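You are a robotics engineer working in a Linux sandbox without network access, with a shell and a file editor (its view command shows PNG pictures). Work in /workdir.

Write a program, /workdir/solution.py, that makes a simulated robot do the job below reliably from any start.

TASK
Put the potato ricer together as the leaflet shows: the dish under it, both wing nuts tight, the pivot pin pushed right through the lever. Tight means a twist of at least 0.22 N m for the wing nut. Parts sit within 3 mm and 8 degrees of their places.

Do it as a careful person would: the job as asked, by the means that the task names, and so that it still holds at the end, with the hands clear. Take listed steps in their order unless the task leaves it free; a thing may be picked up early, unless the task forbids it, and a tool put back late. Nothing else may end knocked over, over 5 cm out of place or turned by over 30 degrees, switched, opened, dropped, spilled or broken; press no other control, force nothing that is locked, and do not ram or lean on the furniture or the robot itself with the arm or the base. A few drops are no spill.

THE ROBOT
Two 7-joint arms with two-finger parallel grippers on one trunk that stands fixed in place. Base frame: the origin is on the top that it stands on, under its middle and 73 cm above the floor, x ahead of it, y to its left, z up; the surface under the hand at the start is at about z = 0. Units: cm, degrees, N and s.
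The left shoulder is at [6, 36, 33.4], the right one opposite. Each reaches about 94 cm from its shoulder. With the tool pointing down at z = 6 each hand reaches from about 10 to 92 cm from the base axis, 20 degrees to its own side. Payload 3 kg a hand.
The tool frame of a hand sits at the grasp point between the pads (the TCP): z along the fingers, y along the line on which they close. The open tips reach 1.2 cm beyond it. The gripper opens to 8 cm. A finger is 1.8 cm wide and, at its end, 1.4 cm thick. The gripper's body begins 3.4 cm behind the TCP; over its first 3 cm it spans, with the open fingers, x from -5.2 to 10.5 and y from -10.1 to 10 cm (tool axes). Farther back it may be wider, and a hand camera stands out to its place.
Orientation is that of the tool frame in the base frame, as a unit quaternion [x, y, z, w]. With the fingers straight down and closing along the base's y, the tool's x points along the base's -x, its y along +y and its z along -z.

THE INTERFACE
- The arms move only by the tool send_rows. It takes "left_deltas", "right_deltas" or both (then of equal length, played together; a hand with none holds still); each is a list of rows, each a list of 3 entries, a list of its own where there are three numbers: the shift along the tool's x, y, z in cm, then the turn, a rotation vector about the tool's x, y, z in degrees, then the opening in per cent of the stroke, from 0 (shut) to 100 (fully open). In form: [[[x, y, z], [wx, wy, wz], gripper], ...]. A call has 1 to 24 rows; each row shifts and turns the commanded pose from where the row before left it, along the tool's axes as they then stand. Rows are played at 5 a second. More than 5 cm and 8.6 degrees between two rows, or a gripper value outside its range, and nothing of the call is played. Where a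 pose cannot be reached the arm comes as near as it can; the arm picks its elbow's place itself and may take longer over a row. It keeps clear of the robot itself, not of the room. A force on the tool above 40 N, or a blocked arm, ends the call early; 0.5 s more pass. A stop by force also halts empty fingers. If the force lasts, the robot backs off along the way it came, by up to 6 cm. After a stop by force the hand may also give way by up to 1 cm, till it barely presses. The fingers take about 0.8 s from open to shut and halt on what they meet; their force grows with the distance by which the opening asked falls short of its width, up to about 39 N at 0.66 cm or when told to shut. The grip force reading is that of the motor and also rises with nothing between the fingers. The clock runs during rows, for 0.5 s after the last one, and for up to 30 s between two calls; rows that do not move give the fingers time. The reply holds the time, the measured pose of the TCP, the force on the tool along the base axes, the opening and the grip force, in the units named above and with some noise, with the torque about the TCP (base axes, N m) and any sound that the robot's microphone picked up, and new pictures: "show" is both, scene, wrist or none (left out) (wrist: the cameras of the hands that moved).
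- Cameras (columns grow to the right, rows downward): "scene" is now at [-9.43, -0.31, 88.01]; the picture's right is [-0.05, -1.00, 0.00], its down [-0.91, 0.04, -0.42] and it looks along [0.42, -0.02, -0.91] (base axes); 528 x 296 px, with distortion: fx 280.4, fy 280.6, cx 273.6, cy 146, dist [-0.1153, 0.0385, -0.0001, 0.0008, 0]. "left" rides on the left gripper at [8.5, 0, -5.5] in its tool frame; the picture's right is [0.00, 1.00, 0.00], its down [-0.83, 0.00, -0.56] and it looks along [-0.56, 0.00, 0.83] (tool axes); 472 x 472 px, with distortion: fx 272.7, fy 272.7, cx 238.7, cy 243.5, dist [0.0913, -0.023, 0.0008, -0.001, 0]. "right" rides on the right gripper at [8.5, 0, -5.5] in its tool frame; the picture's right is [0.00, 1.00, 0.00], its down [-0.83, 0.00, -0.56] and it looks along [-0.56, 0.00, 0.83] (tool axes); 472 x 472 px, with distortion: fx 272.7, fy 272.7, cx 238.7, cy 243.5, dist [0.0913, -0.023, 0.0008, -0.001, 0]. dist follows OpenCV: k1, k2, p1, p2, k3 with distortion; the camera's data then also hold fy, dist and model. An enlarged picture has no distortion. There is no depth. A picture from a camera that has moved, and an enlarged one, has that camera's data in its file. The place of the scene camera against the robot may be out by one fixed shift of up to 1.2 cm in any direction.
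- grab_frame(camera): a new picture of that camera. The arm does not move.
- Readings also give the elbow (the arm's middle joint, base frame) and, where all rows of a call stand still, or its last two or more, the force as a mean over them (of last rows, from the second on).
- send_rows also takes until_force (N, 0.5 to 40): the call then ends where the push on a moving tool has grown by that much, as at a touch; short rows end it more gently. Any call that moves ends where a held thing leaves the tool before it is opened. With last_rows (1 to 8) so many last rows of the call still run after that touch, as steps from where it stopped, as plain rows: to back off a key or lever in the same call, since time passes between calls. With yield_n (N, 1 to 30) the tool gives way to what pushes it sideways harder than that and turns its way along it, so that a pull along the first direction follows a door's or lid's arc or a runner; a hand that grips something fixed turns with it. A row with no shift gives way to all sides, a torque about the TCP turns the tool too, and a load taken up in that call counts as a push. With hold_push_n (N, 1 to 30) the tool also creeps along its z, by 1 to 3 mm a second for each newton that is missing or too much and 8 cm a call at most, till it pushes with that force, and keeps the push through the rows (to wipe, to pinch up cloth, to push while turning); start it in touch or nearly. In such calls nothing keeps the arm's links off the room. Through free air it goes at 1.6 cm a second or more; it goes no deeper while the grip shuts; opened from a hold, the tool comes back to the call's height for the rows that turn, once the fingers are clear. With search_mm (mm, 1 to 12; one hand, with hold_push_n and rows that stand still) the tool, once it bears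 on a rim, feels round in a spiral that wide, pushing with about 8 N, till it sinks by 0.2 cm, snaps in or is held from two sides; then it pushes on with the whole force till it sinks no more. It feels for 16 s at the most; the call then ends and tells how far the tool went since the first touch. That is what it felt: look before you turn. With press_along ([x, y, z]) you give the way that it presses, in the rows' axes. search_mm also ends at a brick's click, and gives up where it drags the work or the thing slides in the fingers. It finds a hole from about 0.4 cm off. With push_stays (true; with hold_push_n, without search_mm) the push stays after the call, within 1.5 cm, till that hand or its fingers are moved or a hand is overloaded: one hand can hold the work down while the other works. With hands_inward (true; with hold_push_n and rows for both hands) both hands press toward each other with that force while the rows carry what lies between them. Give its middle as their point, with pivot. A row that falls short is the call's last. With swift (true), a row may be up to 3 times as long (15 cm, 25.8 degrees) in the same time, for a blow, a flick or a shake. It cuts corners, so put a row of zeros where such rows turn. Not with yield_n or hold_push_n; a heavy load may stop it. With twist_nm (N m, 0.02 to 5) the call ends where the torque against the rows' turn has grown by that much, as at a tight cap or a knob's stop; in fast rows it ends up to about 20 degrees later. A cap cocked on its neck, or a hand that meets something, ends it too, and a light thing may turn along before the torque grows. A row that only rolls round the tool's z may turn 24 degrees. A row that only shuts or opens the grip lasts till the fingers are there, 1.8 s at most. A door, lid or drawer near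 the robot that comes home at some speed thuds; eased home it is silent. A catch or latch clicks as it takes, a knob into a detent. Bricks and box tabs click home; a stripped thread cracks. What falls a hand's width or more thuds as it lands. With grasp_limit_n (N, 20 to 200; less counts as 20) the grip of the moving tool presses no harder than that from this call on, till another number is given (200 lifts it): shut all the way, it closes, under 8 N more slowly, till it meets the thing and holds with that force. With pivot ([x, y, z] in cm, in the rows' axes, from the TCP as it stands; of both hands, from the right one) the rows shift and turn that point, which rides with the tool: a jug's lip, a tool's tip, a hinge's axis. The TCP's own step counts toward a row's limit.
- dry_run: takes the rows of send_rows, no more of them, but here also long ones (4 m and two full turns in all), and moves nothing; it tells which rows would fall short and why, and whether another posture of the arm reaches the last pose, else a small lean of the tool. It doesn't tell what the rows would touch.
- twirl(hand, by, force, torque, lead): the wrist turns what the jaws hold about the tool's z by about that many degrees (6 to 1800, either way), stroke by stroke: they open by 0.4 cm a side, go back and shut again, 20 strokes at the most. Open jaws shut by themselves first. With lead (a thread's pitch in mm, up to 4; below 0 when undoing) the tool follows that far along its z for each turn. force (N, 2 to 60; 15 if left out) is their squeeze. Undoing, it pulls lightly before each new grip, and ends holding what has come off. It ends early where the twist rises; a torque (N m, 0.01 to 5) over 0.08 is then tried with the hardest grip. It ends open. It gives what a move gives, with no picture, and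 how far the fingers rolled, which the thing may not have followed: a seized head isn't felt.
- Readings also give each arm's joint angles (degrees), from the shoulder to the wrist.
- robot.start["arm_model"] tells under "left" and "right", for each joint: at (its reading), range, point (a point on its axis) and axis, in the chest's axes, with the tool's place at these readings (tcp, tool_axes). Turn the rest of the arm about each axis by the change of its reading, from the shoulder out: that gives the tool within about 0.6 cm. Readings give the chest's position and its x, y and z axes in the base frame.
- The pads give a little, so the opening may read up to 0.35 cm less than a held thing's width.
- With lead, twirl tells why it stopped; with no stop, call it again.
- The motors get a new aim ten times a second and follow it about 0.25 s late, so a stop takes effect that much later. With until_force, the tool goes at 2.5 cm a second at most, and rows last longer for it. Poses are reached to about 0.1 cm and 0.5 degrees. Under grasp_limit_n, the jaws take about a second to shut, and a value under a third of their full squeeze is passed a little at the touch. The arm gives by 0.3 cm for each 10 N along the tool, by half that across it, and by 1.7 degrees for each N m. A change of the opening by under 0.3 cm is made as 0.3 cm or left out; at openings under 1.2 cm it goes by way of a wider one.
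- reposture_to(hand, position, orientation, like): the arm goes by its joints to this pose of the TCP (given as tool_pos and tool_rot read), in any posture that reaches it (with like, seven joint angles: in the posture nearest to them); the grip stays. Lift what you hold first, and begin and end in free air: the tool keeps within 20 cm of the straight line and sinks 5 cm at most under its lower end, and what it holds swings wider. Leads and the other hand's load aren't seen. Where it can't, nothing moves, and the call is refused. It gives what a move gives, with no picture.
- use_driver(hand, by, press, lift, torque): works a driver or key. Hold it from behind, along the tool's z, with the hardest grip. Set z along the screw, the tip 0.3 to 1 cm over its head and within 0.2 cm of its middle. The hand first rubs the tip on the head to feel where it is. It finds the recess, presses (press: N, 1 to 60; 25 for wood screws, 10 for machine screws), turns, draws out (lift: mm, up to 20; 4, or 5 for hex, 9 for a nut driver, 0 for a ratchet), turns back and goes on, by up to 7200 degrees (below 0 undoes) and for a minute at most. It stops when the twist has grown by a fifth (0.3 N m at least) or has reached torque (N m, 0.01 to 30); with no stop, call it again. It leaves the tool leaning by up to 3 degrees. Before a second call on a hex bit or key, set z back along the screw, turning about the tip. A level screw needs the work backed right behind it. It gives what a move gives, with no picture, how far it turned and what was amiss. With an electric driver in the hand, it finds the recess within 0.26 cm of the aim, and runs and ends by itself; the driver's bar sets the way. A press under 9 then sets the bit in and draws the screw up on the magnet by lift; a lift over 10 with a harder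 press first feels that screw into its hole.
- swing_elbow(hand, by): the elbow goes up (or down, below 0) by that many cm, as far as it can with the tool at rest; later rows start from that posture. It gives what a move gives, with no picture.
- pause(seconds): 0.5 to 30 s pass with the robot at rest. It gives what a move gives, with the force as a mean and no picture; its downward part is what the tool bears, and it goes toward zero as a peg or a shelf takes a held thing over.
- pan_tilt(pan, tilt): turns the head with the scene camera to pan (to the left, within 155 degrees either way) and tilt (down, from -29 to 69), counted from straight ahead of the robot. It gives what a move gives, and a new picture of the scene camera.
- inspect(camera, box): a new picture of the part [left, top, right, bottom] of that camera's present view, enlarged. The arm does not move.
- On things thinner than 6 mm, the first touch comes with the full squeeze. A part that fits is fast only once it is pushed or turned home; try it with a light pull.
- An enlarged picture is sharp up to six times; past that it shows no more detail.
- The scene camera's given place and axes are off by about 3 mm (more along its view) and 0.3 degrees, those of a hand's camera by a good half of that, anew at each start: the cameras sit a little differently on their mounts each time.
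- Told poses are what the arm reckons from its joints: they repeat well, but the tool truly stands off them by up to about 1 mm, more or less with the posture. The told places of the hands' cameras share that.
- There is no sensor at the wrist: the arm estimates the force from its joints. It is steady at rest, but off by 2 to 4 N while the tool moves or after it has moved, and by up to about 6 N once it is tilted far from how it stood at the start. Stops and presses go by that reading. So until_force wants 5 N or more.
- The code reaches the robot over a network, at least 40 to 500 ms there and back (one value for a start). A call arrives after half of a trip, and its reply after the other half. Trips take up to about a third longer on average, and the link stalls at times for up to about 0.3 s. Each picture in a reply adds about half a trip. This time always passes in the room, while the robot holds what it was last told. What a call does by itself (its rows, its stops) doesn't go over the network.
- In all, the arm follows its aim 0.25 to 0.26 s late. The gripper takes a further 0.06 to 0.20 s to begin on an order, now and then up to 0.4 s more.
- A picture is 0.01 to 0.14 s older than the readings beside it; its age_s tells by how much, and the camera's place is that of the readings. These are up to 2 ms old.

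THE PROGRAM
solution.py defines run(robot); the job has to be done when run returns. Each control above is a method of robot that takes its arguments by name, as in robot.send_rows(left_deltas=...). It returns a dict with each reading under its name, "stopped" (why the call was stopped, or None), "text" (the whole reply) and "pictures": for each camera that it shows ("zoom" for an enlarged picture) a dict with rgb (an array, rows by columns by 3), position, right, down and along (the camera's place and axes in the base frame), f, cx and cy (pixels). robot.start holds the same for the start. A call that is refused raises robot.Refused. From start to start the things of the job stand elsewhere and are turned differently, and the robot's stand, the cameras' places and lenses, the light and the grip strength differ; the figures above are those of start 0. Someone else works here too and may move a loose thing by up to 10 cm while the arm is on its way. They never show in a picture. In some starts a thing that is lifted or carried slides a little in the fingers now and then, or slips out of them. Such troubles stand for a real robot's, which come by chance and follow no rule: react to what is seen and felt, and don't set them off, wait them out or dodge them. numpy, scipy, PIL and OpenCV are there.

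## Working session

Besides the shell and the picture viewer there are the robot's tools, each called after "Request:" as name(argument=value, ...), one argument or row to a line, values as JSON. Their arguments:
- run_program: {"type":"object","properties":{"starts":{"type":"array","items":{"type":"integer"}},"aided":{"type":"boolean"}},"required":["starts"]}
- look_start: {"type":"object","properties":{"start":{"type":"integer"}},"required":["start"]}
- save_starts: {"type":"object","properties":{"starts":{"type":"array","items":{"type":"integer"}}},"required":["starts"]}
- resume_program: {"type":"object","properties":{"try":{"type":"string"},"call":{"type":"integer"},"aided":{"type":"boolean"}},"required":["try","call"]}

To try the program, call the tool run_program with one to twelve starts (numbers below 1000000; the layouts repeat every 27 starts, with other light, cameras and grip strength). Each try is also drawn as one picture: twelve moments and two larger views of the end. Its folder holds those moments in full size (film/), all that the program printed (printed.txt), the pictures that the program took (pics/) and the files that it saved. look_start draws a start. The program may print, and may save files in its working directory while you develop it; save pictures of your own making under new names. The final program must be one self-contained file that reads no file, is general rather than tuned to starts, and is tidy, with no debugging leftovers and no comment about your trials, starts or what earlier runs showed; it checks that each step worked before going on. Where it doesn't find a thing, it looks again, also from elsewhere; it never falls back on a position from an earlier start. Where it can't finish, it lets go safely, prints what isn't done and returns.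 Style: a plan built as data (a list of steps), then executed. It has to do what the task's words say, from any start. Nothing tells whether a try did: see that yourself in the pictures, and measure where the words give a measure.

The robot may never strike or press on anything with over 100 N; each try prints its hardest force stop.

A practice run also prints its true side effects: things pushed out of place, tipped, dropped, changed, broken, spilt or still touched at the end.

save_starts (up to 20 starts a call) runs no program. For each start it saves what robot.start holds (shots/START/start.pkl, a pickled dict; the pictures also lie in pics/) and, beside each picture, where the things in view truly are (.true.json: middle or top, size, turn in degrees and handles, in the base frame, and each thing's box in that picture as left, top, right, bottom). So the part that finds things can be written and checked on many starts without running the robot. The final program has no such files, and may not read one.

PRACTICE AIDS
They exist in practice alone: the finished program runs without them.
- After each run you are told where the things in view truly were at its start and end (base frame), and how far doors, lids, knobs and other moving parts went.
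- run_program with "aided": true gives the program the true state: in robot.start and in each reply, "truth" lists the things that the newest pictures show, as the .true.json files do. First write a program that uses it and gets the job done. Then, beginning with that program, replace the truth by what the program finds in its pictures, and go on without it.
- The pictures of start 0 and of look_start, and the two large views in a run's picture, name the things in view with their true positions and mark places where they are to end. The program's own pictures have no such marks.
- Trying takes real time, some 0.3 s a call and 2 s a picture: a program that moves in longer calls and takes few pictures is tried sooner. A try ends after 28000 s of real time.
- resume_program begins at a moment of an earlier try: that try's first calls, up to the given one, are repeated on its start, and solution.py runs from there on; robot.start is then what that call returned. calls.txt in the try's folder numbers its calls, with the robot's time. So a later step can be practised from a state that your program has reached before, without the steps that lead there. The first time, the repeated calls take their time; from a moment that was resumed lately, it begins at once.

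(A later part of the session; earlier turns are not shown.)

```bash
cd /workdir && sed -n 150,300p runs/059_start1015/dbg.txt; ls runs/059_start1015; cat dev/src/i_hands.py
```

```text
   located bridge 0.77 err [ 0.   -0.09  0.  ] yaw 0.4 tilt 0.0/0 #234 cpu 137
there bridge [-0.02  0.04  0.11  1.04 -0.33 -0.05] 0.76 #237 cpu 137
grip bridge 2.35 36.4
hold bridge [ 0.02 -0.01 -0.01 -0.1  -1.44 -0.18] 0.71
   held bridge 0.71 err [ 0.06 -0.01  0.11] yaw 0.6 tilt 1.2/0 #240 cpu 139
   #241 REFUSED reposture_to it found no way there; nothing moved
   #244 REFUSED reposture_to it found no way there; nothing moved
   #245 REFUSED reposture_to it found no way there; nothing moved
hold bridge [ 0.    0.   -0.02  0.08 -0.01 -0.01] 0.72
   held bridge 0.72 err [ 0.04 -0.04  0.31] yaw -0.0 tilt 0.4/2 #250 cpu 142
guide posts [ 0.14 -0.15  0.01 -0.01 -0.    0.44] 0.53
   stand stand 0.53 err [-0.05 -0.04  0.  ] yaw 0.6 tilt 0.0/0 #251 cpu 142
   #253 send_rows stopped in row 5 (right hand): the force on the tool changed by as much as was asked; the  
lower bridge 2.88 [0.02 0.05 2.88] [0.9, -1.1, -2.2] #253 cpu 142
   #254 send_rows  the right tool went since the first touch: [0.06, -0.06, -0.21]
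felt bridge -0.19 [ 0.11 -0.05 -0.19] [0.3, 0.3, 3.3] #254 cpu 142
hold bridge [-0.09  0.   -0.08 -0.07  5.07  0.36] 0.63
   held bridge 0.63 err [-0.15 -0.09  0.88] yaw 0.6 tilt 5.9/7 #255 cpu 144
seat bridge [ 0.06  0.07  0.1  -7.67  0.09 -0.36] 0.66
   seated bridge 0.66 err [-0.2  -0.04  0.7 ] yaw 0.6 tilt 0.0/7 #258 cpu 144
== 11 put on the first wing nut 476.3 #258 cpu 144
plan nut None inf None
plan nut None inf None
plan nut None inf None
plan nut None inf None
plan nut None inf None
plan nut None inf None
plan nut None inf None
plan nut None inf None
While trying to put on the first wing nut: no hand can get at the nut.
plan nut None inf None
plan nut None inf None
plan nut None inf None
plan nut None inf None
plan nut None inf None
plan nut None inf None
plan nut None inf None
plan nut None inf None
   located nut 0.60 err [ 0.09 -0.12  0.  ] yaw 0.1 tilt 0.0/0 #263 cpu 149
While trying to put on the first wing nut: no hand can get at the nut.
plan nut None inf None
plan nut None inf None
plan nut None inf None
plan nut None inf None
plan nut None inf None
plan nut None inf None
plan nut None inf None
plan nut None inf None
   located nut 0.60 err [ 0.09 -0.13  0.  ] yaw 0.2 tilt 0.0/0 #265 cpu 153
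While trying to put on the first wing nut: no hand can get at the nut.
plan nut None inf None
plan nut None inf None
plan nut None inf None
plan nut None inf None
plan nut None inf None
plan nut None inf None
plan nut None inf None
plan nut None inf None
   located nut 0.61 err [ 0.08 -0.12  0.  ] yaw 0.2 tilt 0.0/0 #267 cpu 157
While trying to put on the first wing nut: no hand can get at the nut.
plan nut None inf None
plan nut None inf None
plan nut None inf None
plan nut None inf None
plan nut None inf None
plan nut None inf None
plan nut None inf None
plan nut None inf None
   located nut 0.61 err [ 0.08 -0.12  0.  ] yaw 0.0 tilt 0.0/0 #269 cpu 161
While trying to put on the first wing nut: no hand can get at the nut.
plan nut None inf None
plan nut None inf None
plan nut None inf None
plan nut None inf None
plan nut None inf None
plan nut None inf None
plan nut None inf None
plan nut None inf None
   located nut 0.60 err [ 0.08 -0.12  0.  ] yaw 0.1 tilt 0.0/0 #271 cpu 165
While trying to put on the first wing nut: no hand can get at the nut.
plan nut None inf None
plan nut None inf None
plan nut None inf None
plan nut None inf None
plan nut None inf None
plan nut None inf None
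plan nut None inf None
plan nut None inf None
   located nut 0.61 err [ 0.08 -0.12  0.  ] yaw 0.1 tilt 0.0/0 #273 cpu 168
While trying to put on the first wing nut: no hand can get at the nut.
plan nut None inf None
plan nut None inf None
plan nut None inf None
plan nut None inf None
plan nut None inf None
plan nut None inf None
plan nut None inf None
plan nut None inf None
   located nut 0.62 err [ 0.08 -0.12  0.  ] yaw 0.1 tilt 0.0/0 #275 cpu 172
While trying to put on the first wing nut: no hand can get at the nut.
Traceback (most recent call last):
  File "solution.py", line 2395, in run
    job.perform(step)
    ~~~~~~~~~~~^^^^^^
  File "solution.py", line 2327, in perform
    return step.action(self, **step.arguments)
           ~~~~~~~~~~~^^^^^^^^^^^^^^^^^^^^^^^^
  File "solution.py", line 2167, in fit_part
    arm = self.hands.fetch(thing, Goal(thing.alike(stand.pose @ release), depth + HOVER))
  File "solution.py", line 2035, in fetch
    self.put_aside(thing, onward=goal)
    ~~~~~~~~~~~~~~^^^^^^^^^^^^^^^^^^^^
  File "solution.py", line 2004, in put_aside
    self.uncover(thing, keep_clear)
    ~~~~~~~~~~~~^^^^^^^^^^^^^^^^^^^
  File "solution.py", line 1998, in uncover
    raise NoRoom(f"no hand can get at the {thing.name}")
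<run_path>.NoRoom: no hand can get at the nut

Not done (no hand can get at the nut): put on the first wing nut; tighten the first wing nut; put on the second wing nut; tighten the second wing nut; lay the lever in the bridge; line up the eye of the lever; put the pivot pin in; press the pivot pin home; take the hands away.
calls.txt
ckpt0.pkl
ckpt1.pkl
ckpt10.pkl
ckpt11.pkl
ckpt2.pkl
ckpt3.pkl
ckpt4.pkl
ckpt5.pkl
ckpt6.pkl
ckpt7.pkl
ckpt8.pkl
ckpt9.pkl
dbg.txt
film
film.png
log.pkl
pics
printed.txt
solution.py


# ---------------------------------------------------------------- carrying

Grasp = namedtuple("Grasp", "cost pose width opening rough dangle", defaults=[False, 0.0])
Goal = namedtuple("Goal", "poses hover rough", defaults=[False])
Carry = namedtuple("Carry", "cost grasp way")
TOUCH = 7.0
TIP_GAP = 0.25
PITCHES = (0, 15, 30, 45, 60)


def either_way(angles):
    return [sign * angle for angle in angles for sign in ((-1, 1) if angle else (1,))]


def off_table(pose, opening, gap=TIP_GAP):
    """A tool pose, raised as far as the fingertips need."""
    return shift(z=max(0, gap - tip_height(pose, opening))) @ pose


@functools.lru_cache(None)
def grasps(name, rough=False):
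    """The ways to hold a part, with or without the rough ones, the handiest first. Taken from above by one end, it
    may swivel between the pads and dangle at its full length."""
    model, found = MODELS[name], []
    grips = [(grip, (0,) if name in LEDGES else PITCHES) for grip in GRIPS[name] + ROUGH_GRIPS.get(name, []) * rough]
    for grip, pitches in grips + RIGHTING_GRIPS.get(name, []) * rough:
        cost, yaw, point, lean, width, opening = grip
        flips = (0,) if model.symmetry != 1 and not any(point[:2]) else (0, 180)
        for flip, pitch in itertools.product(flips, either_way(pitches)):
            pose = turn(Z, yaw) @ frame(point) @ turn(X, lean) @ DOWN @ turn(Z, flip) @ turn(Y, pitch)
            if max(pitches) < 90 and abs(lean) < 45:
                pose = off_table(pose, opening, LEDGES.get(name, TIP_GAP))
            inside = carry(inverse(pose), model.cloud)
            dangle = length(inside[:, ::2]).max() if max(pitches) < 90 and length(point[:2]) > 6 else 0.0
            if box_gap(HAND_BOXES, inside).min() > 0.25:
                found.append(Grasp(cost + 2 * (pitch / 15) ** 2, pose, width, opening, grip not in GRIPS[name], dangle))
    return sorted(found, key=lambda grasp: grasp.cost)


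def is_tight(grasp):
    """Whether the jaws hardly open wider than the part, so that they have to slide on to it from its side."""
    return grasp.opening - grasp.width < 0.5


def stances(thing, grasp):
    """The tool poses in which a part can be gripped from above as it lies, each with the part's pose in the hand."""
    found = []
    flips = [np.eye(4)] + [flip for name, flip in FLIPS.items() if name == thing.name]
    for pose in (each for flip in flips for each in thing.alike(thing.pose @ flip)):
        exact = pose @ grasp.pose
        if exact[2, 2] < -0.4 and abs(exact[2, 1]) < 0.42:
            if grasp.rough:
                levelling = rotation(unit(np.cross(Z, exact[:3, 1])), np.degrees(np.arcsin(exact[2, 1])))
                exact = frame(exact[:3, 3], levelling @ exact[:3, :3])
            end = off_table(exact, grasp.opening)
            gaps = (box_gap(finger_boxes(grasp.opening), carry(inverse(shift(z=rise) @ end), thing.cloud())).min()
                    for rise in range(4))
            if end[2, 3] < exact[2, 3] + 1.3 and (tilt_of(pose) < 20 or is_tight(grasp) or min(gaps) > 0.1):
                found.append((end, inverse(end) @ pose))
    return found


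def delivery(arm, pose):
    """The tool pose that brings the held part to a pose; one that swivels is left to level itself on the table."""
    return off_table(pose @ (arm.grasp.pose if arm.grasp.rough else inverse(arm.hold)), arm.grasp.opening)


def leaning(thing, place, lean):
    """The poses in which a part touches the table at a place, leaning by a turn in any direction."""
    leant = shift(z=-carry(lean, thing.model.cloud)[:, 2].min()) @ lean
    spun = thing.alike(leant) if thing.model.symmetry else [leant]
    return [place @ turn(Z, yaw) @ pose for yaw in range(0, 360, 30) for pose in spun]


def reach_penalty(points, near=36.0, far=68.0):
    """By how much points on the table lie out of easy reach, for each arm."""
    radii = np.array([length((points - SHOULDER * MIRROR[side])[..., :2]) for side in SIDES])
    return np.clip(near - radii, 0, None) + np.clip(radii - far, 0, None)


class Hands:
    """Picks parts up and puts them down."""

    def __init__(self, room, arms, eyes):
        self.room, self.arms, self.eyes = room, arms, eyes

    def holder(self):
        return next((arm for arm in self.arms.values() if arm.held), None)

    def plan(self, thing, goal, skip=()):
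        """The arm, grasp and way down that serve best to take a part and bring it to its goal, if any; or None."""
        spaces = {side: Space(self.room, side, [thing, *skip]) for side in SIDES}
        plan = Carry(np.inf, None, None)
        for grasp, side in itertools.product(grasps(thing.name, goal is None or goal.rough), SIDES):
            if grasp.cost + 2 >= plan.cost:
                break
            ends = [end for end, _ in stances(thing, grasp)]
            hover = 5.5 + max([0] + [thing.cloud()[:, 2].max() - end[2, 3] for end in ends])
            there = spaces[side].from_above(ends, hover, grasp.opening)
            if there and grasp.cost + there.cost < plan.cost:
                back = there._replace(cost=0) if goal is None else spaces[side].from_above(
                    [off_table(pose @ grasp.pose, grasp.opening) for pose in goal.poses], goal.hover, grasp.opening)
                if back and grasp.cost + there.cost + back.cost < plan.cost:
                    plan = Carry(grasp.cost + there.cost + back.cost, grasp, there)
        print("plan", thing.name, plan.way and plan.way.side, round(plan.cost, 1), plan.grasp and plan.grasp.cost)  # DEBUG
        return plan if plan.way else None

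    def start_on(self, way, opening):
        """Bring a hand to hover over the end of a way, with the other one out of its way: the arm."""
        self.arms[other(way.side)].rest()
        self.arms[way.side].enter(way, opening)
        return self.arms[way.side]

    def reach(self, paths, opening, skip):
        """Bring a hand to the start of the best of some paths, each a cost and tool poses: the arm and those poses."""
        spaces = [Space(self.room, side, skip) for side in SIDES]
        ways = [(cost, space.follow(poses, opening)) for space in spaces for cost, poses in paths]
        way = cheapest(way._replace(cost=way.cost + cost) for cost, way in ways if way)
        if way is None:
            raise NoRoom(f"no hand reaches the {skip[0].name}")
        arm = self.start_on(way._replace(poses=way.poses[:2]), opening)
        arm.task = way.poses[-1]
        return arm, way.poses

    def aim(self, thing, goal):
        """Bring a hand right over a part: the arm, its grasp and its stance; None if there is no way."""
        for _ in range(6):
            if thing.lost:
                self.eyes.seek(thing)
            plan = self.plan(thing, goal)
            if plan is None:
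                return None
            grasp, (*_, above, planned) = plan.grasp, plan.way.poses
            arm = self.start_on(plan.way, grasp.opening)
            for end, hold in stances(thing, grasp) if self.eyes.locate(arm, thing) else []:
                poses = [shift(z=above[2, 3] - planned[2, 3]) @ end, end]
                if np.less(apart(planned, end), (2.5, 9)).all() and Space(self.room, arm.side, [thing]).follow(
                        poses, grasp.opening):
                    arm.move(poses[0])
                    return arm, grasp, (end, hold)
        raise Trouble(f"found no way to take the {thing.name}")

    def straddle(self, arm, thing, end):
        arm.task = end
        if not arm.attempt(end, stride=0.5, until_force=10) and arm.pose[2, 3] > end[2, 3] + 0.25:
            raise Trouble(f"the fingers met something on the way to the {thing.name}")

    def close_on(self, arm, thing, grasp):
        arm.grasp = grasp
        arm.grip(0)
        print("grip", thing.name, arm.width, arm.reading("finger_force"))  # DEBUG
        if abs(arm.width - grasp.width) > min(0.6, 0.6 * grasp.width):
            if arm.width < 0.1 and thing in self.room.loose():
                self.eyes.miss(thing)
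            arm.grip(grasp.opening)
            raise Trouble(f"the fingers did not close properly on the {thing.name}")

    def take(self, thing, goal):
        """Pick a part up so that it can be brought to its goal: the arm that holds it, or None if none can."""
        aimed = self.aim(thing, goal)
        if aimed is None:
            return None
        arm, grasp, (end, hold) = aimed
        if is_tight(grasp):
            self.straddle(arm, thing, frame(-1.8 * unit(end[:3, 2] * (1, 1, 0))) @ end)
        self.straddle(arm, thing, end)
        if not self.eyes.still_there(arm, thing):
            raise Trouble(f"the {thing.name} was not seen between the fingers")
        self.close_on(arm, thing, grasp)
        arm.held, arm.hold, arm.regrip = thing, hold, False
        arm.withdraw()
        self.eyes.gauge_hold(arm)
        return arm

    def bring(self, arm, goal):
        """Bring the held part to hover over its goal; tells whether there is a way."""
        for _ in range(3):
            ends, hover = [delivery(arm, pose) for pose in goal.poses], max(goal.hover, arm.grasp.dangle + 3)
            way = Space(self.room, arm.side, [arm.held]).from_above(ends, hover, arm.grasp.opening)
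            if way is None:
                return False
            self.start_on(way, 0)
            if arm.grasp.rough or self.eyes.gauge_hold(arm):
                break
        return True

    def insert(self, arm, end, way, feel):
        """Push the held part gently along a way till the tool is at its end, feeling round for the hole where it is
        stopped, if asked to; tells how far it stayed short."""
        def short():
            return (end - arm.pose)[:3, 3] @ way

        for _ in range(8):
            before = short()
            arm.attempt(frame(-way * before) @ end, frame(way * 0.25) @ end, stride=0.3, until_force=TOUCH)
            print("lower", arm.held.name, round(short(), 2), (arm.pose - end)[:3, 3], arm.reading("wrist_force"), mark())  # DEBUG
            if short() > 0.3 and feel:
                arm.send([arm.row()] * 2, hold_push_n=TOUCH, search_mm=3, press_along=(way @ arm.pose[:3, :3]).tolist())
                print("felt", arm.held.name, round(short(), 2), (arm.pose - end)[:3, 3], arm.reading("wrist_force"), mark())  # DEBUG
                end = frame(way * short()) @ arm.pose
            if short() < 0.3 or short() > before - 0.3 or feel:
                break
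        return short()

    def ease_over(self, arm, meeting):
        """Work the held part down over the shoulders of the posts, which it meets at a tool pose, in small circles.
        Tells whether it has passed both; left hanging on one, it tilts, and would jam further down."""
        circles = [frame(0.13 * rotation(Z, 45 * row) @ X + (0.35 - row / 22) * Z) @ meeting for row in range(24)]
        passed = (arm.attempt(circles[0], stride=0.3, until_force=TOUCH)
                  and arm.attempt(*circles[1:], shift(z=-0.7) @ meeting, until_force=2 * TOUCH))
        print("eased", passed, arm.reading("wrist_force"), mark())  # DEBUG
        return passed and self.eyes.gauge_hold(arm) and tilt_of(arm.held.pose) < 4

    def lower(self, arm, seat, entry, feel=False, shoulder=0.0):
        """Lower the held part to its seat, gently from the height of entry over it on, and past a shoulder at some
        height over it, if any; tells how far it stayed short."""
        end = delivery(arm, arm.held.nearest(seat, arm.held.pose))
        arm.move(shift(z=entry + 0.5) @ end, stride=1)
        if shoulder and not self.ease_over(arm, shift(z=shoulder) @ end):
            return shoulder
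        return self.insert(arm, end, -Z, feel)

    def lay_out(self, arm, place):
        """Bring a dangling part to lie over a place, in an arc round its far end; tells whether that went well."""
        end = delivery(arm, place)
        along = np.cross(end[:3, 1], Z)
        far = max((carry(place, arm.held.model.cloud) - end[:3, 3]) @ along, key=abs)
        arc = [frame(far * (1 - np.cos(angle)) * along + (abs(far) * np.sin(angle) + 0.5) * Z) @ end
               for angle in np.radians(range(90, 0, -10))]
        return (Space(self.room, arm.side, [arm.held]).follow(arc[::2], arm.grasp.opening)
                and arm.attempt(*arc, stride=1, until_force=2 * TOUCH))

    def let_go(self, arm, thing, pose):
        arm.held = None
        self.room.put(thing, thing.nearest(pose, thing.pose))
        arm.grip(arm.grasp.opening)
        upright = abs(arm.pose[2, 1]) < 0.5 and arm.pose[2, 2] < -0.45
        arm.move(shift(z=4) @ arm.pose if upright else arm.pose @ shift(z=-4), stride=1)

    def free_places(self, thing, keep_clear):
        """Upright poses on the table where a part is out of the way and in easy reach, the best first."""
        taken = np.vstack([self.room.unusable, keep_clear, FIXTURES.cloud]
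                          + [each.cloud() for each in self.room.present(thing)])
        tree = cKDTree(taken[:, :2])
        spots = grid(np.arange(8.0, 62, 2), np.arange(-70.0, 71, 2), [0])
        spots = spots[(self.room.wall_gap(spots) > 8 + thing.model.radius) & (tree.query(spots[:, :2])[0] > 3)]
        turns = range(0, 360 // thing.model.symmetry, 45) if thing.model.symmetry else [0]
        poses = [flat(x, y, yaw_of(thing.pose) + yaw) for x, y, _ in spots for yaw in turns]
        gaps = np.array([tree.query(carry(pose, thing.model.cloud[::5])[:, :2])[0].min() for pose in poses])
        places = np.array(poses)[:, :3, 3]
        reach = reach_penalty(places)
        costs = ((reach + reach_penalty(thing.pose[None, :3, 3]) / 2).min(0) + reach.max(0).clip(0, 20) / 4
                 + 2 * np.clip(6 - gaps, 0, None) + length(places - thing.pose[:3, 3]) / 30
                 + np.clip(22 - length(places - self.room.stand.pose[:3, 3]), 0, None) / 2
                 + np.clip(18 + thing.model.radius - places[:, 0], 0, None))
        chosen = []
        for index in np.argsort(costs):
            if gaps[index] > 2.5 and all(max(np.divide(apart(poses[index], each), (6, 60))) > 1 for each in chosen):
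                chosen.append(poses[index])
                if len(chosen) == 8:
                    break
        return chosen

    def uncover(self, thing, keep_clear):
        """Move the neighbours that keep the hands from a part."""
        if thing.lost:
            self.eyes.seek(thing)
        near = sorted((each for each in self.room.loose() if each is not thing and not each.lost),
                      key=lambda each: length(each.pose[:3, 3] - thing.pose[:3, 3]))[:4]
        sets = (group for count in range(3) for group in itertools.combinations(near, count))
        for group in sets:
            if self.plan(thing, None, group) and all(self.plan(each, None) for each in group):
                for each in group:
                    self.put_aside(each, np.vstack([keep_clear, carry(level(thing.pose), circle(10, 0, 2)[:, :3])]))
                return
        if self.room.caution < 1:
            self.eyes.verify(thing)
        raise NoRoom(f"no hand can get at the {thing.name}")

    def put_aside(self, thing, keep_clear=NOWHERE, onward=None):
        """Stand a part on a free spot of the table, or lay it there as nearly upright as the hand can. Spots from which
        it can be brought to an onward goal come first."""
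        if not self.holder():
            self.uncover(thing, keep_clear)
        places = sorted(self.free_places(thing, keep_clear),
                        key=lambda place: bool(onward) and not self.plan(thing.at(place), onward, [thing]))
        leans = [lean for lean in HALFWAY.get(thing.name, []) if tilt_of(lean) < tilt_of(thing.pose) + 15]
        for lean, place in itertools.product([None] + leans, places):
            poses = thing.alike(place) if lean is None else leaning(thing, place, lean)
            goal = Goal(poses, 6.0, rough=True)
            arm = self.holder() or self.take(thing, goal)
            if arm and self.bring(arm, goal):
                place = min(poses, key=lambda pose: apart(delivery(arm, pose), arm.pose)[1])
                if (not arm.grasp.dangle or self.lay_out(arm, place)) and self.lower(arm, place, 1.5) < 1.5:
                    self.let_go(arm, thing, place)
                    thing.lost = lean is not None
                    print("aside", thing.name, place[:2, 3], round(tilt_of(place)), mark())  # DEBUG
                    return
                arm.withdraw()
        raise NoRoom(f"found no place to put the {thing.name} down")

    def set_down(self, thing):
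        """Lower the held part straight down till it rests on something, and let it go."""
        arm = self.holder()
        arm.way_out = arm.pose[2, 3]
        arm.attempt(shift(z=-thing.cloud()[:, 2].min()) @ arm.pose, stride=0.5, until_force=TOUCH)
        self.let_go(arm, thing, thing.pose)

    def fetch(self, thing, goal):
        """Bring a part to hover over its goal, by way of the table if it takes another grasp: the arm that holds it."""
        for _ in range(3):
            arm = self.holder() or self.take(thing, goal)
            if arm and not arm.grasp.rough and self.bring(arm, goal):
                return arm
            self.put_aside(thing, onward=goal)
        raise NoRoom(f"found no way to bring the {thing.name} to its place")
```

```bash
cd /workdir && cat dev/src/d_space.py; cat dev/L.py
```

```text
# ---------------------------------------------------------------- room to move

REST = np.array([0.3, -71.5, -13.2, 132.7, -6, 132.5, 20.4])
HAND_MARGIN = 0.35
ARM_MARGIN = 1.5
ROUTE_MARGIN = 3.0
JOINT_MARGIN = 7.0
WALL_BEHIND_LEAFLET = 18.0
CLEAR_HEIGHT = 25.0

Way = namedtuple("Way", "cost side poses posture")


def cheapest(options):
    return min(filter(None, options), key=lambda option: option.cost, default=None)


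class Thing:
    """A part of the kit, and where it was last seen or put."""

    def __init__(self, name, pose, model=None):
        self.name, self.model, self.pose = name, model or MODELS[name], pose
        self.fitted = self.lost = False

    def at(self, pose):
        return Thing(self.name, pose, self.model)

    def attitudes(self):
        return attitudes(self.name, self.model)

    def cloud(self):
        return carry(self.pose, self.model.cloud)

    def lookalikes(self):
        return [self.at(self.pose @ change) for change in LOOKALIKES.get(self.name, []) if abs(self.pose[2, 2]) > 0.9]

    def alike(self, pose):
        """The poses in which the part is placed just as it is in this one."""
        return [pose @ turn(Z, yaw) for yaw in range(0, 360, 360 // (self.model.symmetry or 18))]

    def nearest(self, pose, to):
        """Of the poses that are like this one, the one nearest to another."""
        yaw = yaw_of(inverse(pose) @ to)
        period = 360 / (self.model.symmetry or 3600)
        return pose @ turn(Z, period * round(yaw / period))


class Room:
    """What is known of the table and of the arms. Caution is the share of the usual margins that the arms keep."""

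    def __init__(self):
        self.things = []
        self.clutter = self.unusable = NOWHERE
        self.joints = {}
        self.mishaps = []
        self.refused = {side: [] for side in SIDES}
        self.caution = 1.0

    def named(self, name):
        return [thing for thing in self.things if thing.name == name]

    @property
    def stand(self):
        return self.named("stand")[0]

    @property
    def leaflet(self):
        return self.named("leaflet")[0]

    def put(self, thing, pose):
        """Note where a part is, with all that is fitted to it; what was taken for clutter there was the part itself."""
        if thing.name == "stand":
            pose = thing.nearest(pose, thing.pose)
            for each in self.fitted():
                each.pose = pose @ inverse(thing.pose) @ each.pose
        thing.pose, thing.lost = pose, False
        self.clutter = self.clutter[cKDTree(thing.cloud()[:, :2]).query(self.clutter[:, :2])[0] > 2.2]

    def fitted(self):
        return [thing for thing in self.things if thing.fitted]

    def assembly(self):
        """The stand and all that is fitted to it, as one thing."""
        stand = self.stand
        parts = [each.model.moved(inverse(stand.pose) @ each.pose) for each in self.fitted()]
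        return Thing("stand", stand.pose, joined([stand.model] + parts)) if parts else stand

    def loose(self):
        return [thing for thing in self.things if thing.name in GRIPS and not thing.fitted]

    def present(self, *but):
        return [thing for thing in self.things if not thing.lost and thing not in but]

    def wall_gap(self, points):
        """The wall is taken to stand close behind the leaflet."""
        if not self.named("leaflet"):
            return np.full(points.shape[:-1], np.inf)
        return WALL_BEHIND_LEAFLET - carry(inverse(self.leaflet.pose), points)[..., 1]

    def screens(self, eye):
        """Balls that cover what of the arms may hide something from a camera."""
        balls = np.vstack([np.c_[ball_centres(side, self.joints[side]), BALL_RADII] for side in SIDES])
        return balls[length(balls[:, :3] - eye) > balls[:, 3] + 12]


def other(side):
    return SIDES[1 - SIDES.index(side)]


def ball_gap(centres, radii, others, other_radii):
    return (length(centres[..., :, None, :] - others[..., None, :, :]) - radii[:, None] - other_radii).min((-1, -2))


def corners(boxes):
    return np.array([corner for box in boxes for corner in itertools.product(*box)])


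def tip_height(pose, opening):
    return carry(pose, corners(finger_boxes(opening)))[:, 2].min()


def box_gap(boxes, points):
    """Distance from each point to the nearest of some axis-parallel boxes."""
    boxes = np.array(boxes)
    return length(np.maximum(boxes[..., 0] - points[:, None], points[:, None] - boxes[..., 1]).clip(0)).min(1)


class Space:
    """The room that one arm has while the other one rests, or stays where it is."""

    def __init__(self, room, side, skip=(), other_rests=True):
        self.room, self.side = room, side
        self.points = np.vstack([room.clutter, FIXTURES.cloud] + [thing.cloud() for thing in room.present(*skip)])
        self.tree = cKDTree(self.points)
        joints = REST if other_rests else room.joints[other(side)]
        self.balls = np.vstack([KEEP_OUT, np.c_[ball_centres(other(side), joints), BALL_RADII]])

    def point_gap(self, points):
        """Distance of points from the table, the wall and the things."""
        things = self.tree.query(points, distance_upper_bound=16)[0]
        return np.minimum(things, np.minimum(points[..., 2], self.room.wall_gap(points)))

    def hand_gap(self, pose, opening):
        boxes = HAND_BOXES + finger_boxes(opening)
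        body = carry(pose, corners(HAND_BOXES))
        near = self.points[self.tree.query_ball_point(carry(pose, -6 * Z), 19)]
        robot = box_gap(boxes, carry(inverse(pose), self.balls[:, :3])) - self.balls[:, 3]
        return min(box_gap(boxes, carry(inverse(pose), near)).min(initial=5), robot.min() - 0.5,
                   body[:, 2].min(), self.room.wall_gap(body).min(), 5 if tip_height(pose, opening) > 0 else 0)

    def arm_gap(self, joints, whole=False):
        """Room left in each posture for the arm, or for the whole of arm and hand."""
        centres = ball_centres(self.side, joints)
        free, far = (slice(8, None), slice(15, None)) if whole else (LIMB, FOREARM_BALLS)
        room = (self.point_gap(centres[..., free, :]) - BALL_RADII[free]).min(-1)
        robot = ball_gap(centres[..., free, :], BALL_RADII[free], self.balls[:, :3], self.balls[:, 3])
        own = ball_gap(centres[..., far, :], BALL_RADII[far], centres[..., COLUMN, :], BALL_RADII[COLUMN])
        refused = [np.abs(joints - posture).max(-1) / 10 for posture in self.room.refused[self.side]]
        return np.min([room, robot, own + ARM_MARGIN, *refused], 0)

    def own_hand_gap(self, pose, joints):
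        """Room between the hand and its own arm's column, in each posture."""
        column = carry(inverse(pose), ball_centres(self.side, joints)[:, COLUMN].reshape(-1, 3))
        return (box_gap(HAND_BOXES, column).reshape(len(joints), -1) - BALL_RADII[COLUMN]).min(1)

    def follow(self, poses, opening):
        """The best way to go through tool poses in straight lines, or None."""
        chain, margin, hand, caution = [], np.inf, np.inf, self.room.caution
        for pose in poses[::-1]:
            hand = min(hand, self.hand_gap(pose, opening))
            if hand < caution * HAND_MARGIN:
                return None
        for pose in poses:
            found = postures(self.side, pose)
            found = found[joint_margin(found) > caution * JOINT_MARGIN]
            if not len(found):
                return None
            if chain:
                jumps = length(chain[-1][:, None] - found)
                found = found[jumps.argmin(1)]
                size, angle = apart(poses[len(chain) - 1], pose)
                margin = np.where(jumps.min(1) < 20 + 5 * size + 1.5 * angle, margin, 0)
            chain.append(found)
            margin = np.minimum(margin, joint_margin(found))
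        elbow = link_frames(chain[0])[0][2][:, 2]
        cost = (np.clip(30 - margin, 0, None) ** 2 / 25 + np.clip(52 - elbow, 0, None) / 2
                + np.abs(chain[0][:, [0, 2, 4]]).sum(1) / 30 + 4 * np.clip(1.5 - hand, 0, None) ** 2)
        cost += np.abs(chain[0] - self.room.joints[self.side]).max(1) / 30 + self.bad_luck(poses[-1])
        order = [index for index in np.argsort(cost) if margin[index] > caution * JOINT_MARGIN]
        keep = order[:8] + order[8::1 + int(len(order) * caution ** 2 / 16)]
        if not keep:
            return None
        gap = np.min([np.minimum(self.arm_gap(found[keep]), self.own_hand_gap(pose, found[keep]))
                      for pose, found in zip(poses, chain)], 0)
        cost = np.where(gap > caution * ARM_MARGIN, cost[keep] + np.clip(6 - gap, 0, None) ** 2 / 2, np.inf)
        return Way(cost.min(), self.side, poses, chain[0][keep[cost.argmin()]]) if np.isfinite(cost.min()) else None

    def bad_luck(self, pose):
        """An extra cost for a pose like one in which this hand has failed before."""
        return 20 * sum(side == self.side and np.less(apart(pose, failed), (3.5, 25)).all()
                        for side, failed in self.room.mishaps)

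    def from_above(self, ends, hover, opening):
        """The best way down to one of some tool poses, by way of a pose that much higher; or None."""
        ways = []
        for end in ends:
            poses = [shift(z=hover) @ end, end]
            way = self.follow(poses, opening)
            if way:
                higher = shift(z=max(hover + 3, CLEAR_HEIGHT - end[2, 3])) @ end
                ways += [way._replace(cost=way.cost + 5), self.follow([higher] + poses, opening)]
        return cheapest(ways)

    def sweep_gap(self, joints, load):
        """Room left in each posture for the arm, the hand and the points of what it holds; a low hand has less."""
        origins, axes = link_frames(joints)
        gaps = [self.arm_gap(joints, whole=True), ROUTE_MARGIN + (origins[-1][:, 2] - CLEAR_HEIGHT + 3) / 4]
        if len(load):
            held = (origins[-1][:, None] + load * MIRROR[self.side] @ np.swapaxes(axes[-1], 1, 2)) * MIRROR[self.side]
            column, none = ball_centres(self.side, joints)[:, COLUMN], np.zeros(len(load))
            gaps += [self.point_gap(held).min(1), ball_gap(held, none, column, BALL_RADII[COLUMN]),
                     ball_gap(held, none, self.balls[:, :3], self.balls[:, 3])]
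        return np.min(gaps, 0)

    def leg_is_clear(self, start, end, load, gaining=False):
        """Whether the joints can go straight from start to end, the tool staying near its own straight line.
        A tight spot may only be left, or come to unless the leg has to gain room."""
        travel = np.abs(end - start).max()
        share = np.linspace(0, 1, 3 + int(travel / 4))
        joints = start + share[:, None] * (end - start)
        tool = link_frames(joints)[0][-1]
        straying = length(tool - tool[0] - share[:, None] * (tool[-1] - tool[0])).max()
        if straying > 16 or tool[:, 2].min() < min(tool[0, 2], tool[-1, 2]) - (0.6 if len(load) else 3.5):
            return False
        gap = self.sweep_gap(joints, load)
        wanted = np.minimum(gap[0] + share * travel / 15, np.inf if gaining else gap[-1] + (1 - share) * travel / 15)
        return bool((gap >= np.minimum(ROUTE_MARGIN, wanted - 0.3)).all())

    def waypoints(self, start, end):
        """Postures to try on the way between two others: first likely ones, then any."""
        found = [REST]
        for share, rise, pull in itertools.product((0, 0.5, 1), (10, 20), (0, 0.6)):
            joints = start + share * (end - start)
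            pose = tool_pose(self.side, joints)
            out = (pose[:3, 3] - SHOULDER * MIRROR[self.side]) * (1, 1, 0)
            options = postures(self.side, frame(unit(out) * (45 - length(out)) * pull + rise * Z) @ pose)
            found += sorted(options, key=lambda each: length(each - joints))[:1]
        chance = np.random.default_rng(len(self.room.mishaps))
        found += [chance.normal(middle, 30) for _ in range(250) for middle in (start, end, REST)]
        return [start] + [joints.clip(JOINT_LOW + JOINT_MARGIN, JOINT_HIGH - JOINT_MARGIN) for joints in found]

    def grow(self, tree, target, load):
        """Extend the nearest of some paths toward a posture, as far as there is room: the new path."""
        path = tree[length(np.array([each[-1] for each in tree]) - target).argmin()]
        for joints in np.linspace(path[-1], target, 2 + int(np.abs(target - path[-1]).max() / 20))[1:]:
            if not self.leg_is_clear(path[-1], joints, load, gaining=True):
                break
            path = path + [joints]
            tree.append(path)
        return path

    def route(self, start, end, load):
        """The postures by way of which the arm gets from start to end."""
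        if self.leg_is_clear(start, end, load):
            return [end]
        trees = [[start]], [[end]]
        for target, (first, second) in itertools.product(self.waypoints(start, end), (trees[::-1], trees)):
            there = self.grow(first, target, load)
            back = self.grow(second, there[-1], load)
            if np.allclose(there[-1], back[-1]):
                path, route = (there + back[-2::-1])[::1 if first is trees[0] else -1], []
                while len(path) > 1:
                    reachable = (index for index in range(len(path) - 1, 1, -1)
                                 if self.leg_is_clear(path[0], path[index], load))
                    path = path[next(reachable, 1):]
                    route.append(path[0])
                return route
        raise NoRoom(f"no free way for the {self.side} arm")
"""offline helpers: loads the sources into this namespace"""
import glob,pickle,sys,time,os
for _f in sorted(glob.glob('/workdir/dev/src/*.py')): exec(compile(open(_f).read(),_f,'exec'))
np.set_printoptions(precision=2, suppress=True, linewidth=200)
_r=open('/workdir/dev/rec.py').read(); exec(_r[_r.index('NAMES='):_r.index('class Rec')])
def load(run):
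    log=pickle.load(open(f'/workdir/runs/{run}/log.pkl','rb')); st={}
    out=[]
    for i,(name,kw,e,tag) in enumerate(log):
        st={**st,**{k:v for k,v in e.items() if k!='pictures'}}
        out.append(dict(i=i,name=name,kw=kw,tag=tag,state=st,reply=e))
    return out
def picture(c,cam=None):
    ps=c['reply']['pictures']; p=dict(ps[cam] if cam else list(ps.values())[0]); p['rgb']=cv2.imdecode(p['rgb'],1); return p
def toolpose(c,h): return frame(c['state'][h+'_tool_pos'],Rotation.from_quat(c['state'][h+'_tool_rot']).as_matrix())
def truth(log):
    T={}
    for c in log:
        for t in c['reply'].get('truth') or []: T[(t['name'],round(t['centre'][0]/2),round(t['centre'][1]/2))]=t
    return [Thing(NAMES[t['name']],true_pose(t)) for t in T.values() if t['name'] in NAMES]
def sheet(f,ims,cols,scale=1):
    ims=[np.clip(i,0,255).astype(np.uint8) for i in ims]
    if scale!=1: ims=[cv2.resize(i,None,fx=scale,fy=scale,interpolation=cv2.INTER_AREA if scale<1 else cv2.INTER_CUBIC) for i in ims]
    h=max(i.shape[0] for i in ims)+2;w=max(i.shape[1] for i in ims)+2
    M=np.zeros((h*((len(ims)+cols-1)//cols),w*cols,3),np.uint8)
    for k,i in enumerate(ims): M[k//cols*h:k//cols*h+i.shape[0],k%cols*w:k%cols*w+i.shape[1]]=i
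    cv2.imwrite('/workdir/tmp/'+f,M[...,::-1])
def draw(view,things,im=None,col=(0,255,0),step=.15,scale=1):
    if im is None: im=cv2.resize(np.clip(255*(view.rgb/255)**.8,0,255).astype(np.uint8),None,fx=scale,fy=scale,interpolation=cv2.INTER_CUBIC)
    for t in things:
        P,D=t.model.edges(carry(inverse(t.pose),view.eye),step)
        for x,y in (view.project(carry(t.pose,P))+.5)*scale-.5:
            if 0<=x<im.shape[1]-1 and 0<=y<im.shape[0]-1: im[int(round(y)),int(round(x))]=col
    return im
def closeups(runs,name):
    out=[]
    for run in runs:
        log=load(run); T=truth(log)
        for c in log:
            if c['tag']==name and c['name']=='inspect':
                v=View(picture(c)); h=c['kw']['camera']; v.tool=toolpose(c,h); v.side=h; v.run=run
                t=min([t for t in T if t.name==name],key=lambda t:length(t.pose[:2,3]-v.tool[:2,3]))
                v.hand=[block(*b,pose=v.tool) for b in finger_boxes(8)]
                out.append((v,Thing(name,t.pose.copy()),[o for o in T if o is not t]))
    return out
def quickfit(v,t,others,reach=.5,doubt=(1,1,.1,.1,.1,5)):
    P0=t.pose; o=Outline(v,t,others); t.pose=o.search(P0,(reach,reach,0,2 if t.model.symmetry else 0))
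    o=Outline(v,t,others); t.pose=o.refine(t.pose,P0,np.array(doubt)); return o,untwist(inverse(P0)@t.pose)
R18=['018_start%d'%n for n in(27,30,31,34,35,38,39,41)]
def rect(v,P,o,a,b,ar,br,s=100,gam=.6,step=.5):
    """ortho picture of plane o+a*i+b*j (part frame P)"""
    A=np.arange(ar[0],ar[1],1/s);B=np.arange(br[1],br[0],-1/s)
    pts=np.array(o,float)+A[None,:,None]*np.array(a)+B[:,None,None]*np.array(b)
    im=(255*(v.sample(v.project(carry(P,pts)))/255).clip(0,1)**gam).astype(np.uint8).copy(); ov=im.copy()
    for x in np.arange(np.ceil(ar[0]/step)*step,ar[1],step):
        c=int(round((x-ar[0])*s)); cv2.line(ov,(c,0),(c,len(B)),(0,255,255),1); cv2.putText(im,'%g'%x,(c+2,12),0,.4,(0,0,255),1);cv2.putText(ov,'%g'%x,(c+2,12),0,.4,(0,0,255),1)
    for y in np.arange(np.ceil(br[0]/step)*step,br[1],step):
        c=int(round((br[1]-y)*s)); cv2.line(ov,(0,c),(len(A),c),(0,255,255),1); cv2.putText(im,'%g'%y,(2,c-2),0,.4,(0,0,255),1);cv2.putText(ov,'%g'%y,(2,c-2),0,.4,(0,0,255),1)
    return cv2.addWeighted(im,.7,ov,.3,0)
def shot(run,i,name):
    log=load(run); T=truth(log); v=View(picture(log[i])); 
    ts=[t for t in T if t.name==name]; t=min(ts,key=lambda t:length(v.project(t.pose[:3,3])-236)); return v,t
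def mosaic(run,tag='scene',side=None):
    log=load(run); cs=[c for c in log if c['tag']==tag and c['name']=='inspect' and (side is None or c['kw']['camera']==side)]
    room=Room(); room.joints={s:np.array(cs[0]['state'][s+'_joint angles']) for s in SIDES}
    B=room.robot_balls()[np.r_[0:14,len(MAST):len(MAST)+2*len(BALL_RADII)]]
    e=View(picture(cs[0])).eye; B=B[length(B[:,:3]-e)>B[:,3]+14]
    hand=[] if side is None else [block(*b,pose=toolpose(cs[0],side)) for b in finger_boxes(8)]
    tiles=[View(picture(c),balls=B,hand=hand) for c in cs]
    return tiles,truth(log)
def replay_view(log,i,mounts=None):
    """the View of an inspect call, as the program had it"""
    c=log[i]; h=c['kw']['camera']; T=toolpose(c,h); s=c['state']
    room=Room(); room.joints={k:np.array(s[k+'_joint angles']) for k in SIDES}
    pose=T@(mounts[h] if mounts else MOUNT)
    hand=[block(*box,pose=T) for box in np.add(finger_boxes(s[h+'_gripper_width'])+HAND_BOXES[:1],(-0.1,0.1))]
    v=View(picture(c),pose,room.screens(pose[:3,3]),hand+FIXTURES.shapes); v.tool=T; v.side=h; return v
def mounts_of(run):
    S=pickle.load(open(sorted(glob.glob(f'/workdir/runs/{run}/ckpt*.pkl'),key=lambda f:int(f.split('ckpt')[1][:-4]))[-1],'rb')); return {h:S[h][1] for h in SIDES}
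def true_things(log,i):
    return [Thing(NAMES[t['name']],true_pose(t)) for t in log[i]['reply'].get('truth') or [] if t['name'] in NAMES]
def state(run,step):
    S=pickle.load(open(f'/workdir/runs/{run}/ckpt{step}.pkl','rb')); R=Room()
    R.things=[Thing(n,p) for n,p,_,_ in S['things']]
    for t,(_,_,f,l) in zip(R.things,S['things']): t.fitted,t.lost=f,l
    return R
def step_of(run,i):
    s=0
    for l in open(f'/workdir/runs/{run}/dbg.txt'):
        if l.startswith('==') and int(l.split('#')[1].split()[0])<i: s=int(l.split()[1])
    return s
def full(run,step):
    R=state(run,step); S=pickle.load(open(f'/workdir/runs/{run}/ckpt{step}.pkl','rb')); R.clutter,R.unusable,_,_=S['room']; R.joints={s:REST for s in SIDES}; return R
def why(R,thing):
    rows=[]
    for side in SIDES:
        S=Space(R,side,[thing])
        for g in grasps(thing.name):
            for end,_ in stances(thing,g):
                hg=min(S.hand_gap(p,g.opening) for p in(end,shift(z=6)@end)); Q=postures(side,end)
                if not len(Q): continue
                jm=joint_margin(Q); ag=S.arm_gap(Q); og=S.own_hand_gap(end,Q)
                sc=np.minimum(np.minimum(ag,og)-ARM_MARGIN,(jm-JOINT_MARGIN)/3); k=sc.argmax()
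                rows.append((min(sc[k],hg-HAND_MARGIN),side,g.cost,hg,jm[k],ag[k],og[k],end[:3,3],Q[k].round()))
    for r in sorted(rows,key=lambda r:-r[0])[:5]: print('%.1f %s cost %.0f hand %.1f joint %.0f arm %.1f own %.1f'%r[:7],*r[7:])
def mark(): return ""
def note(*a): pass
```

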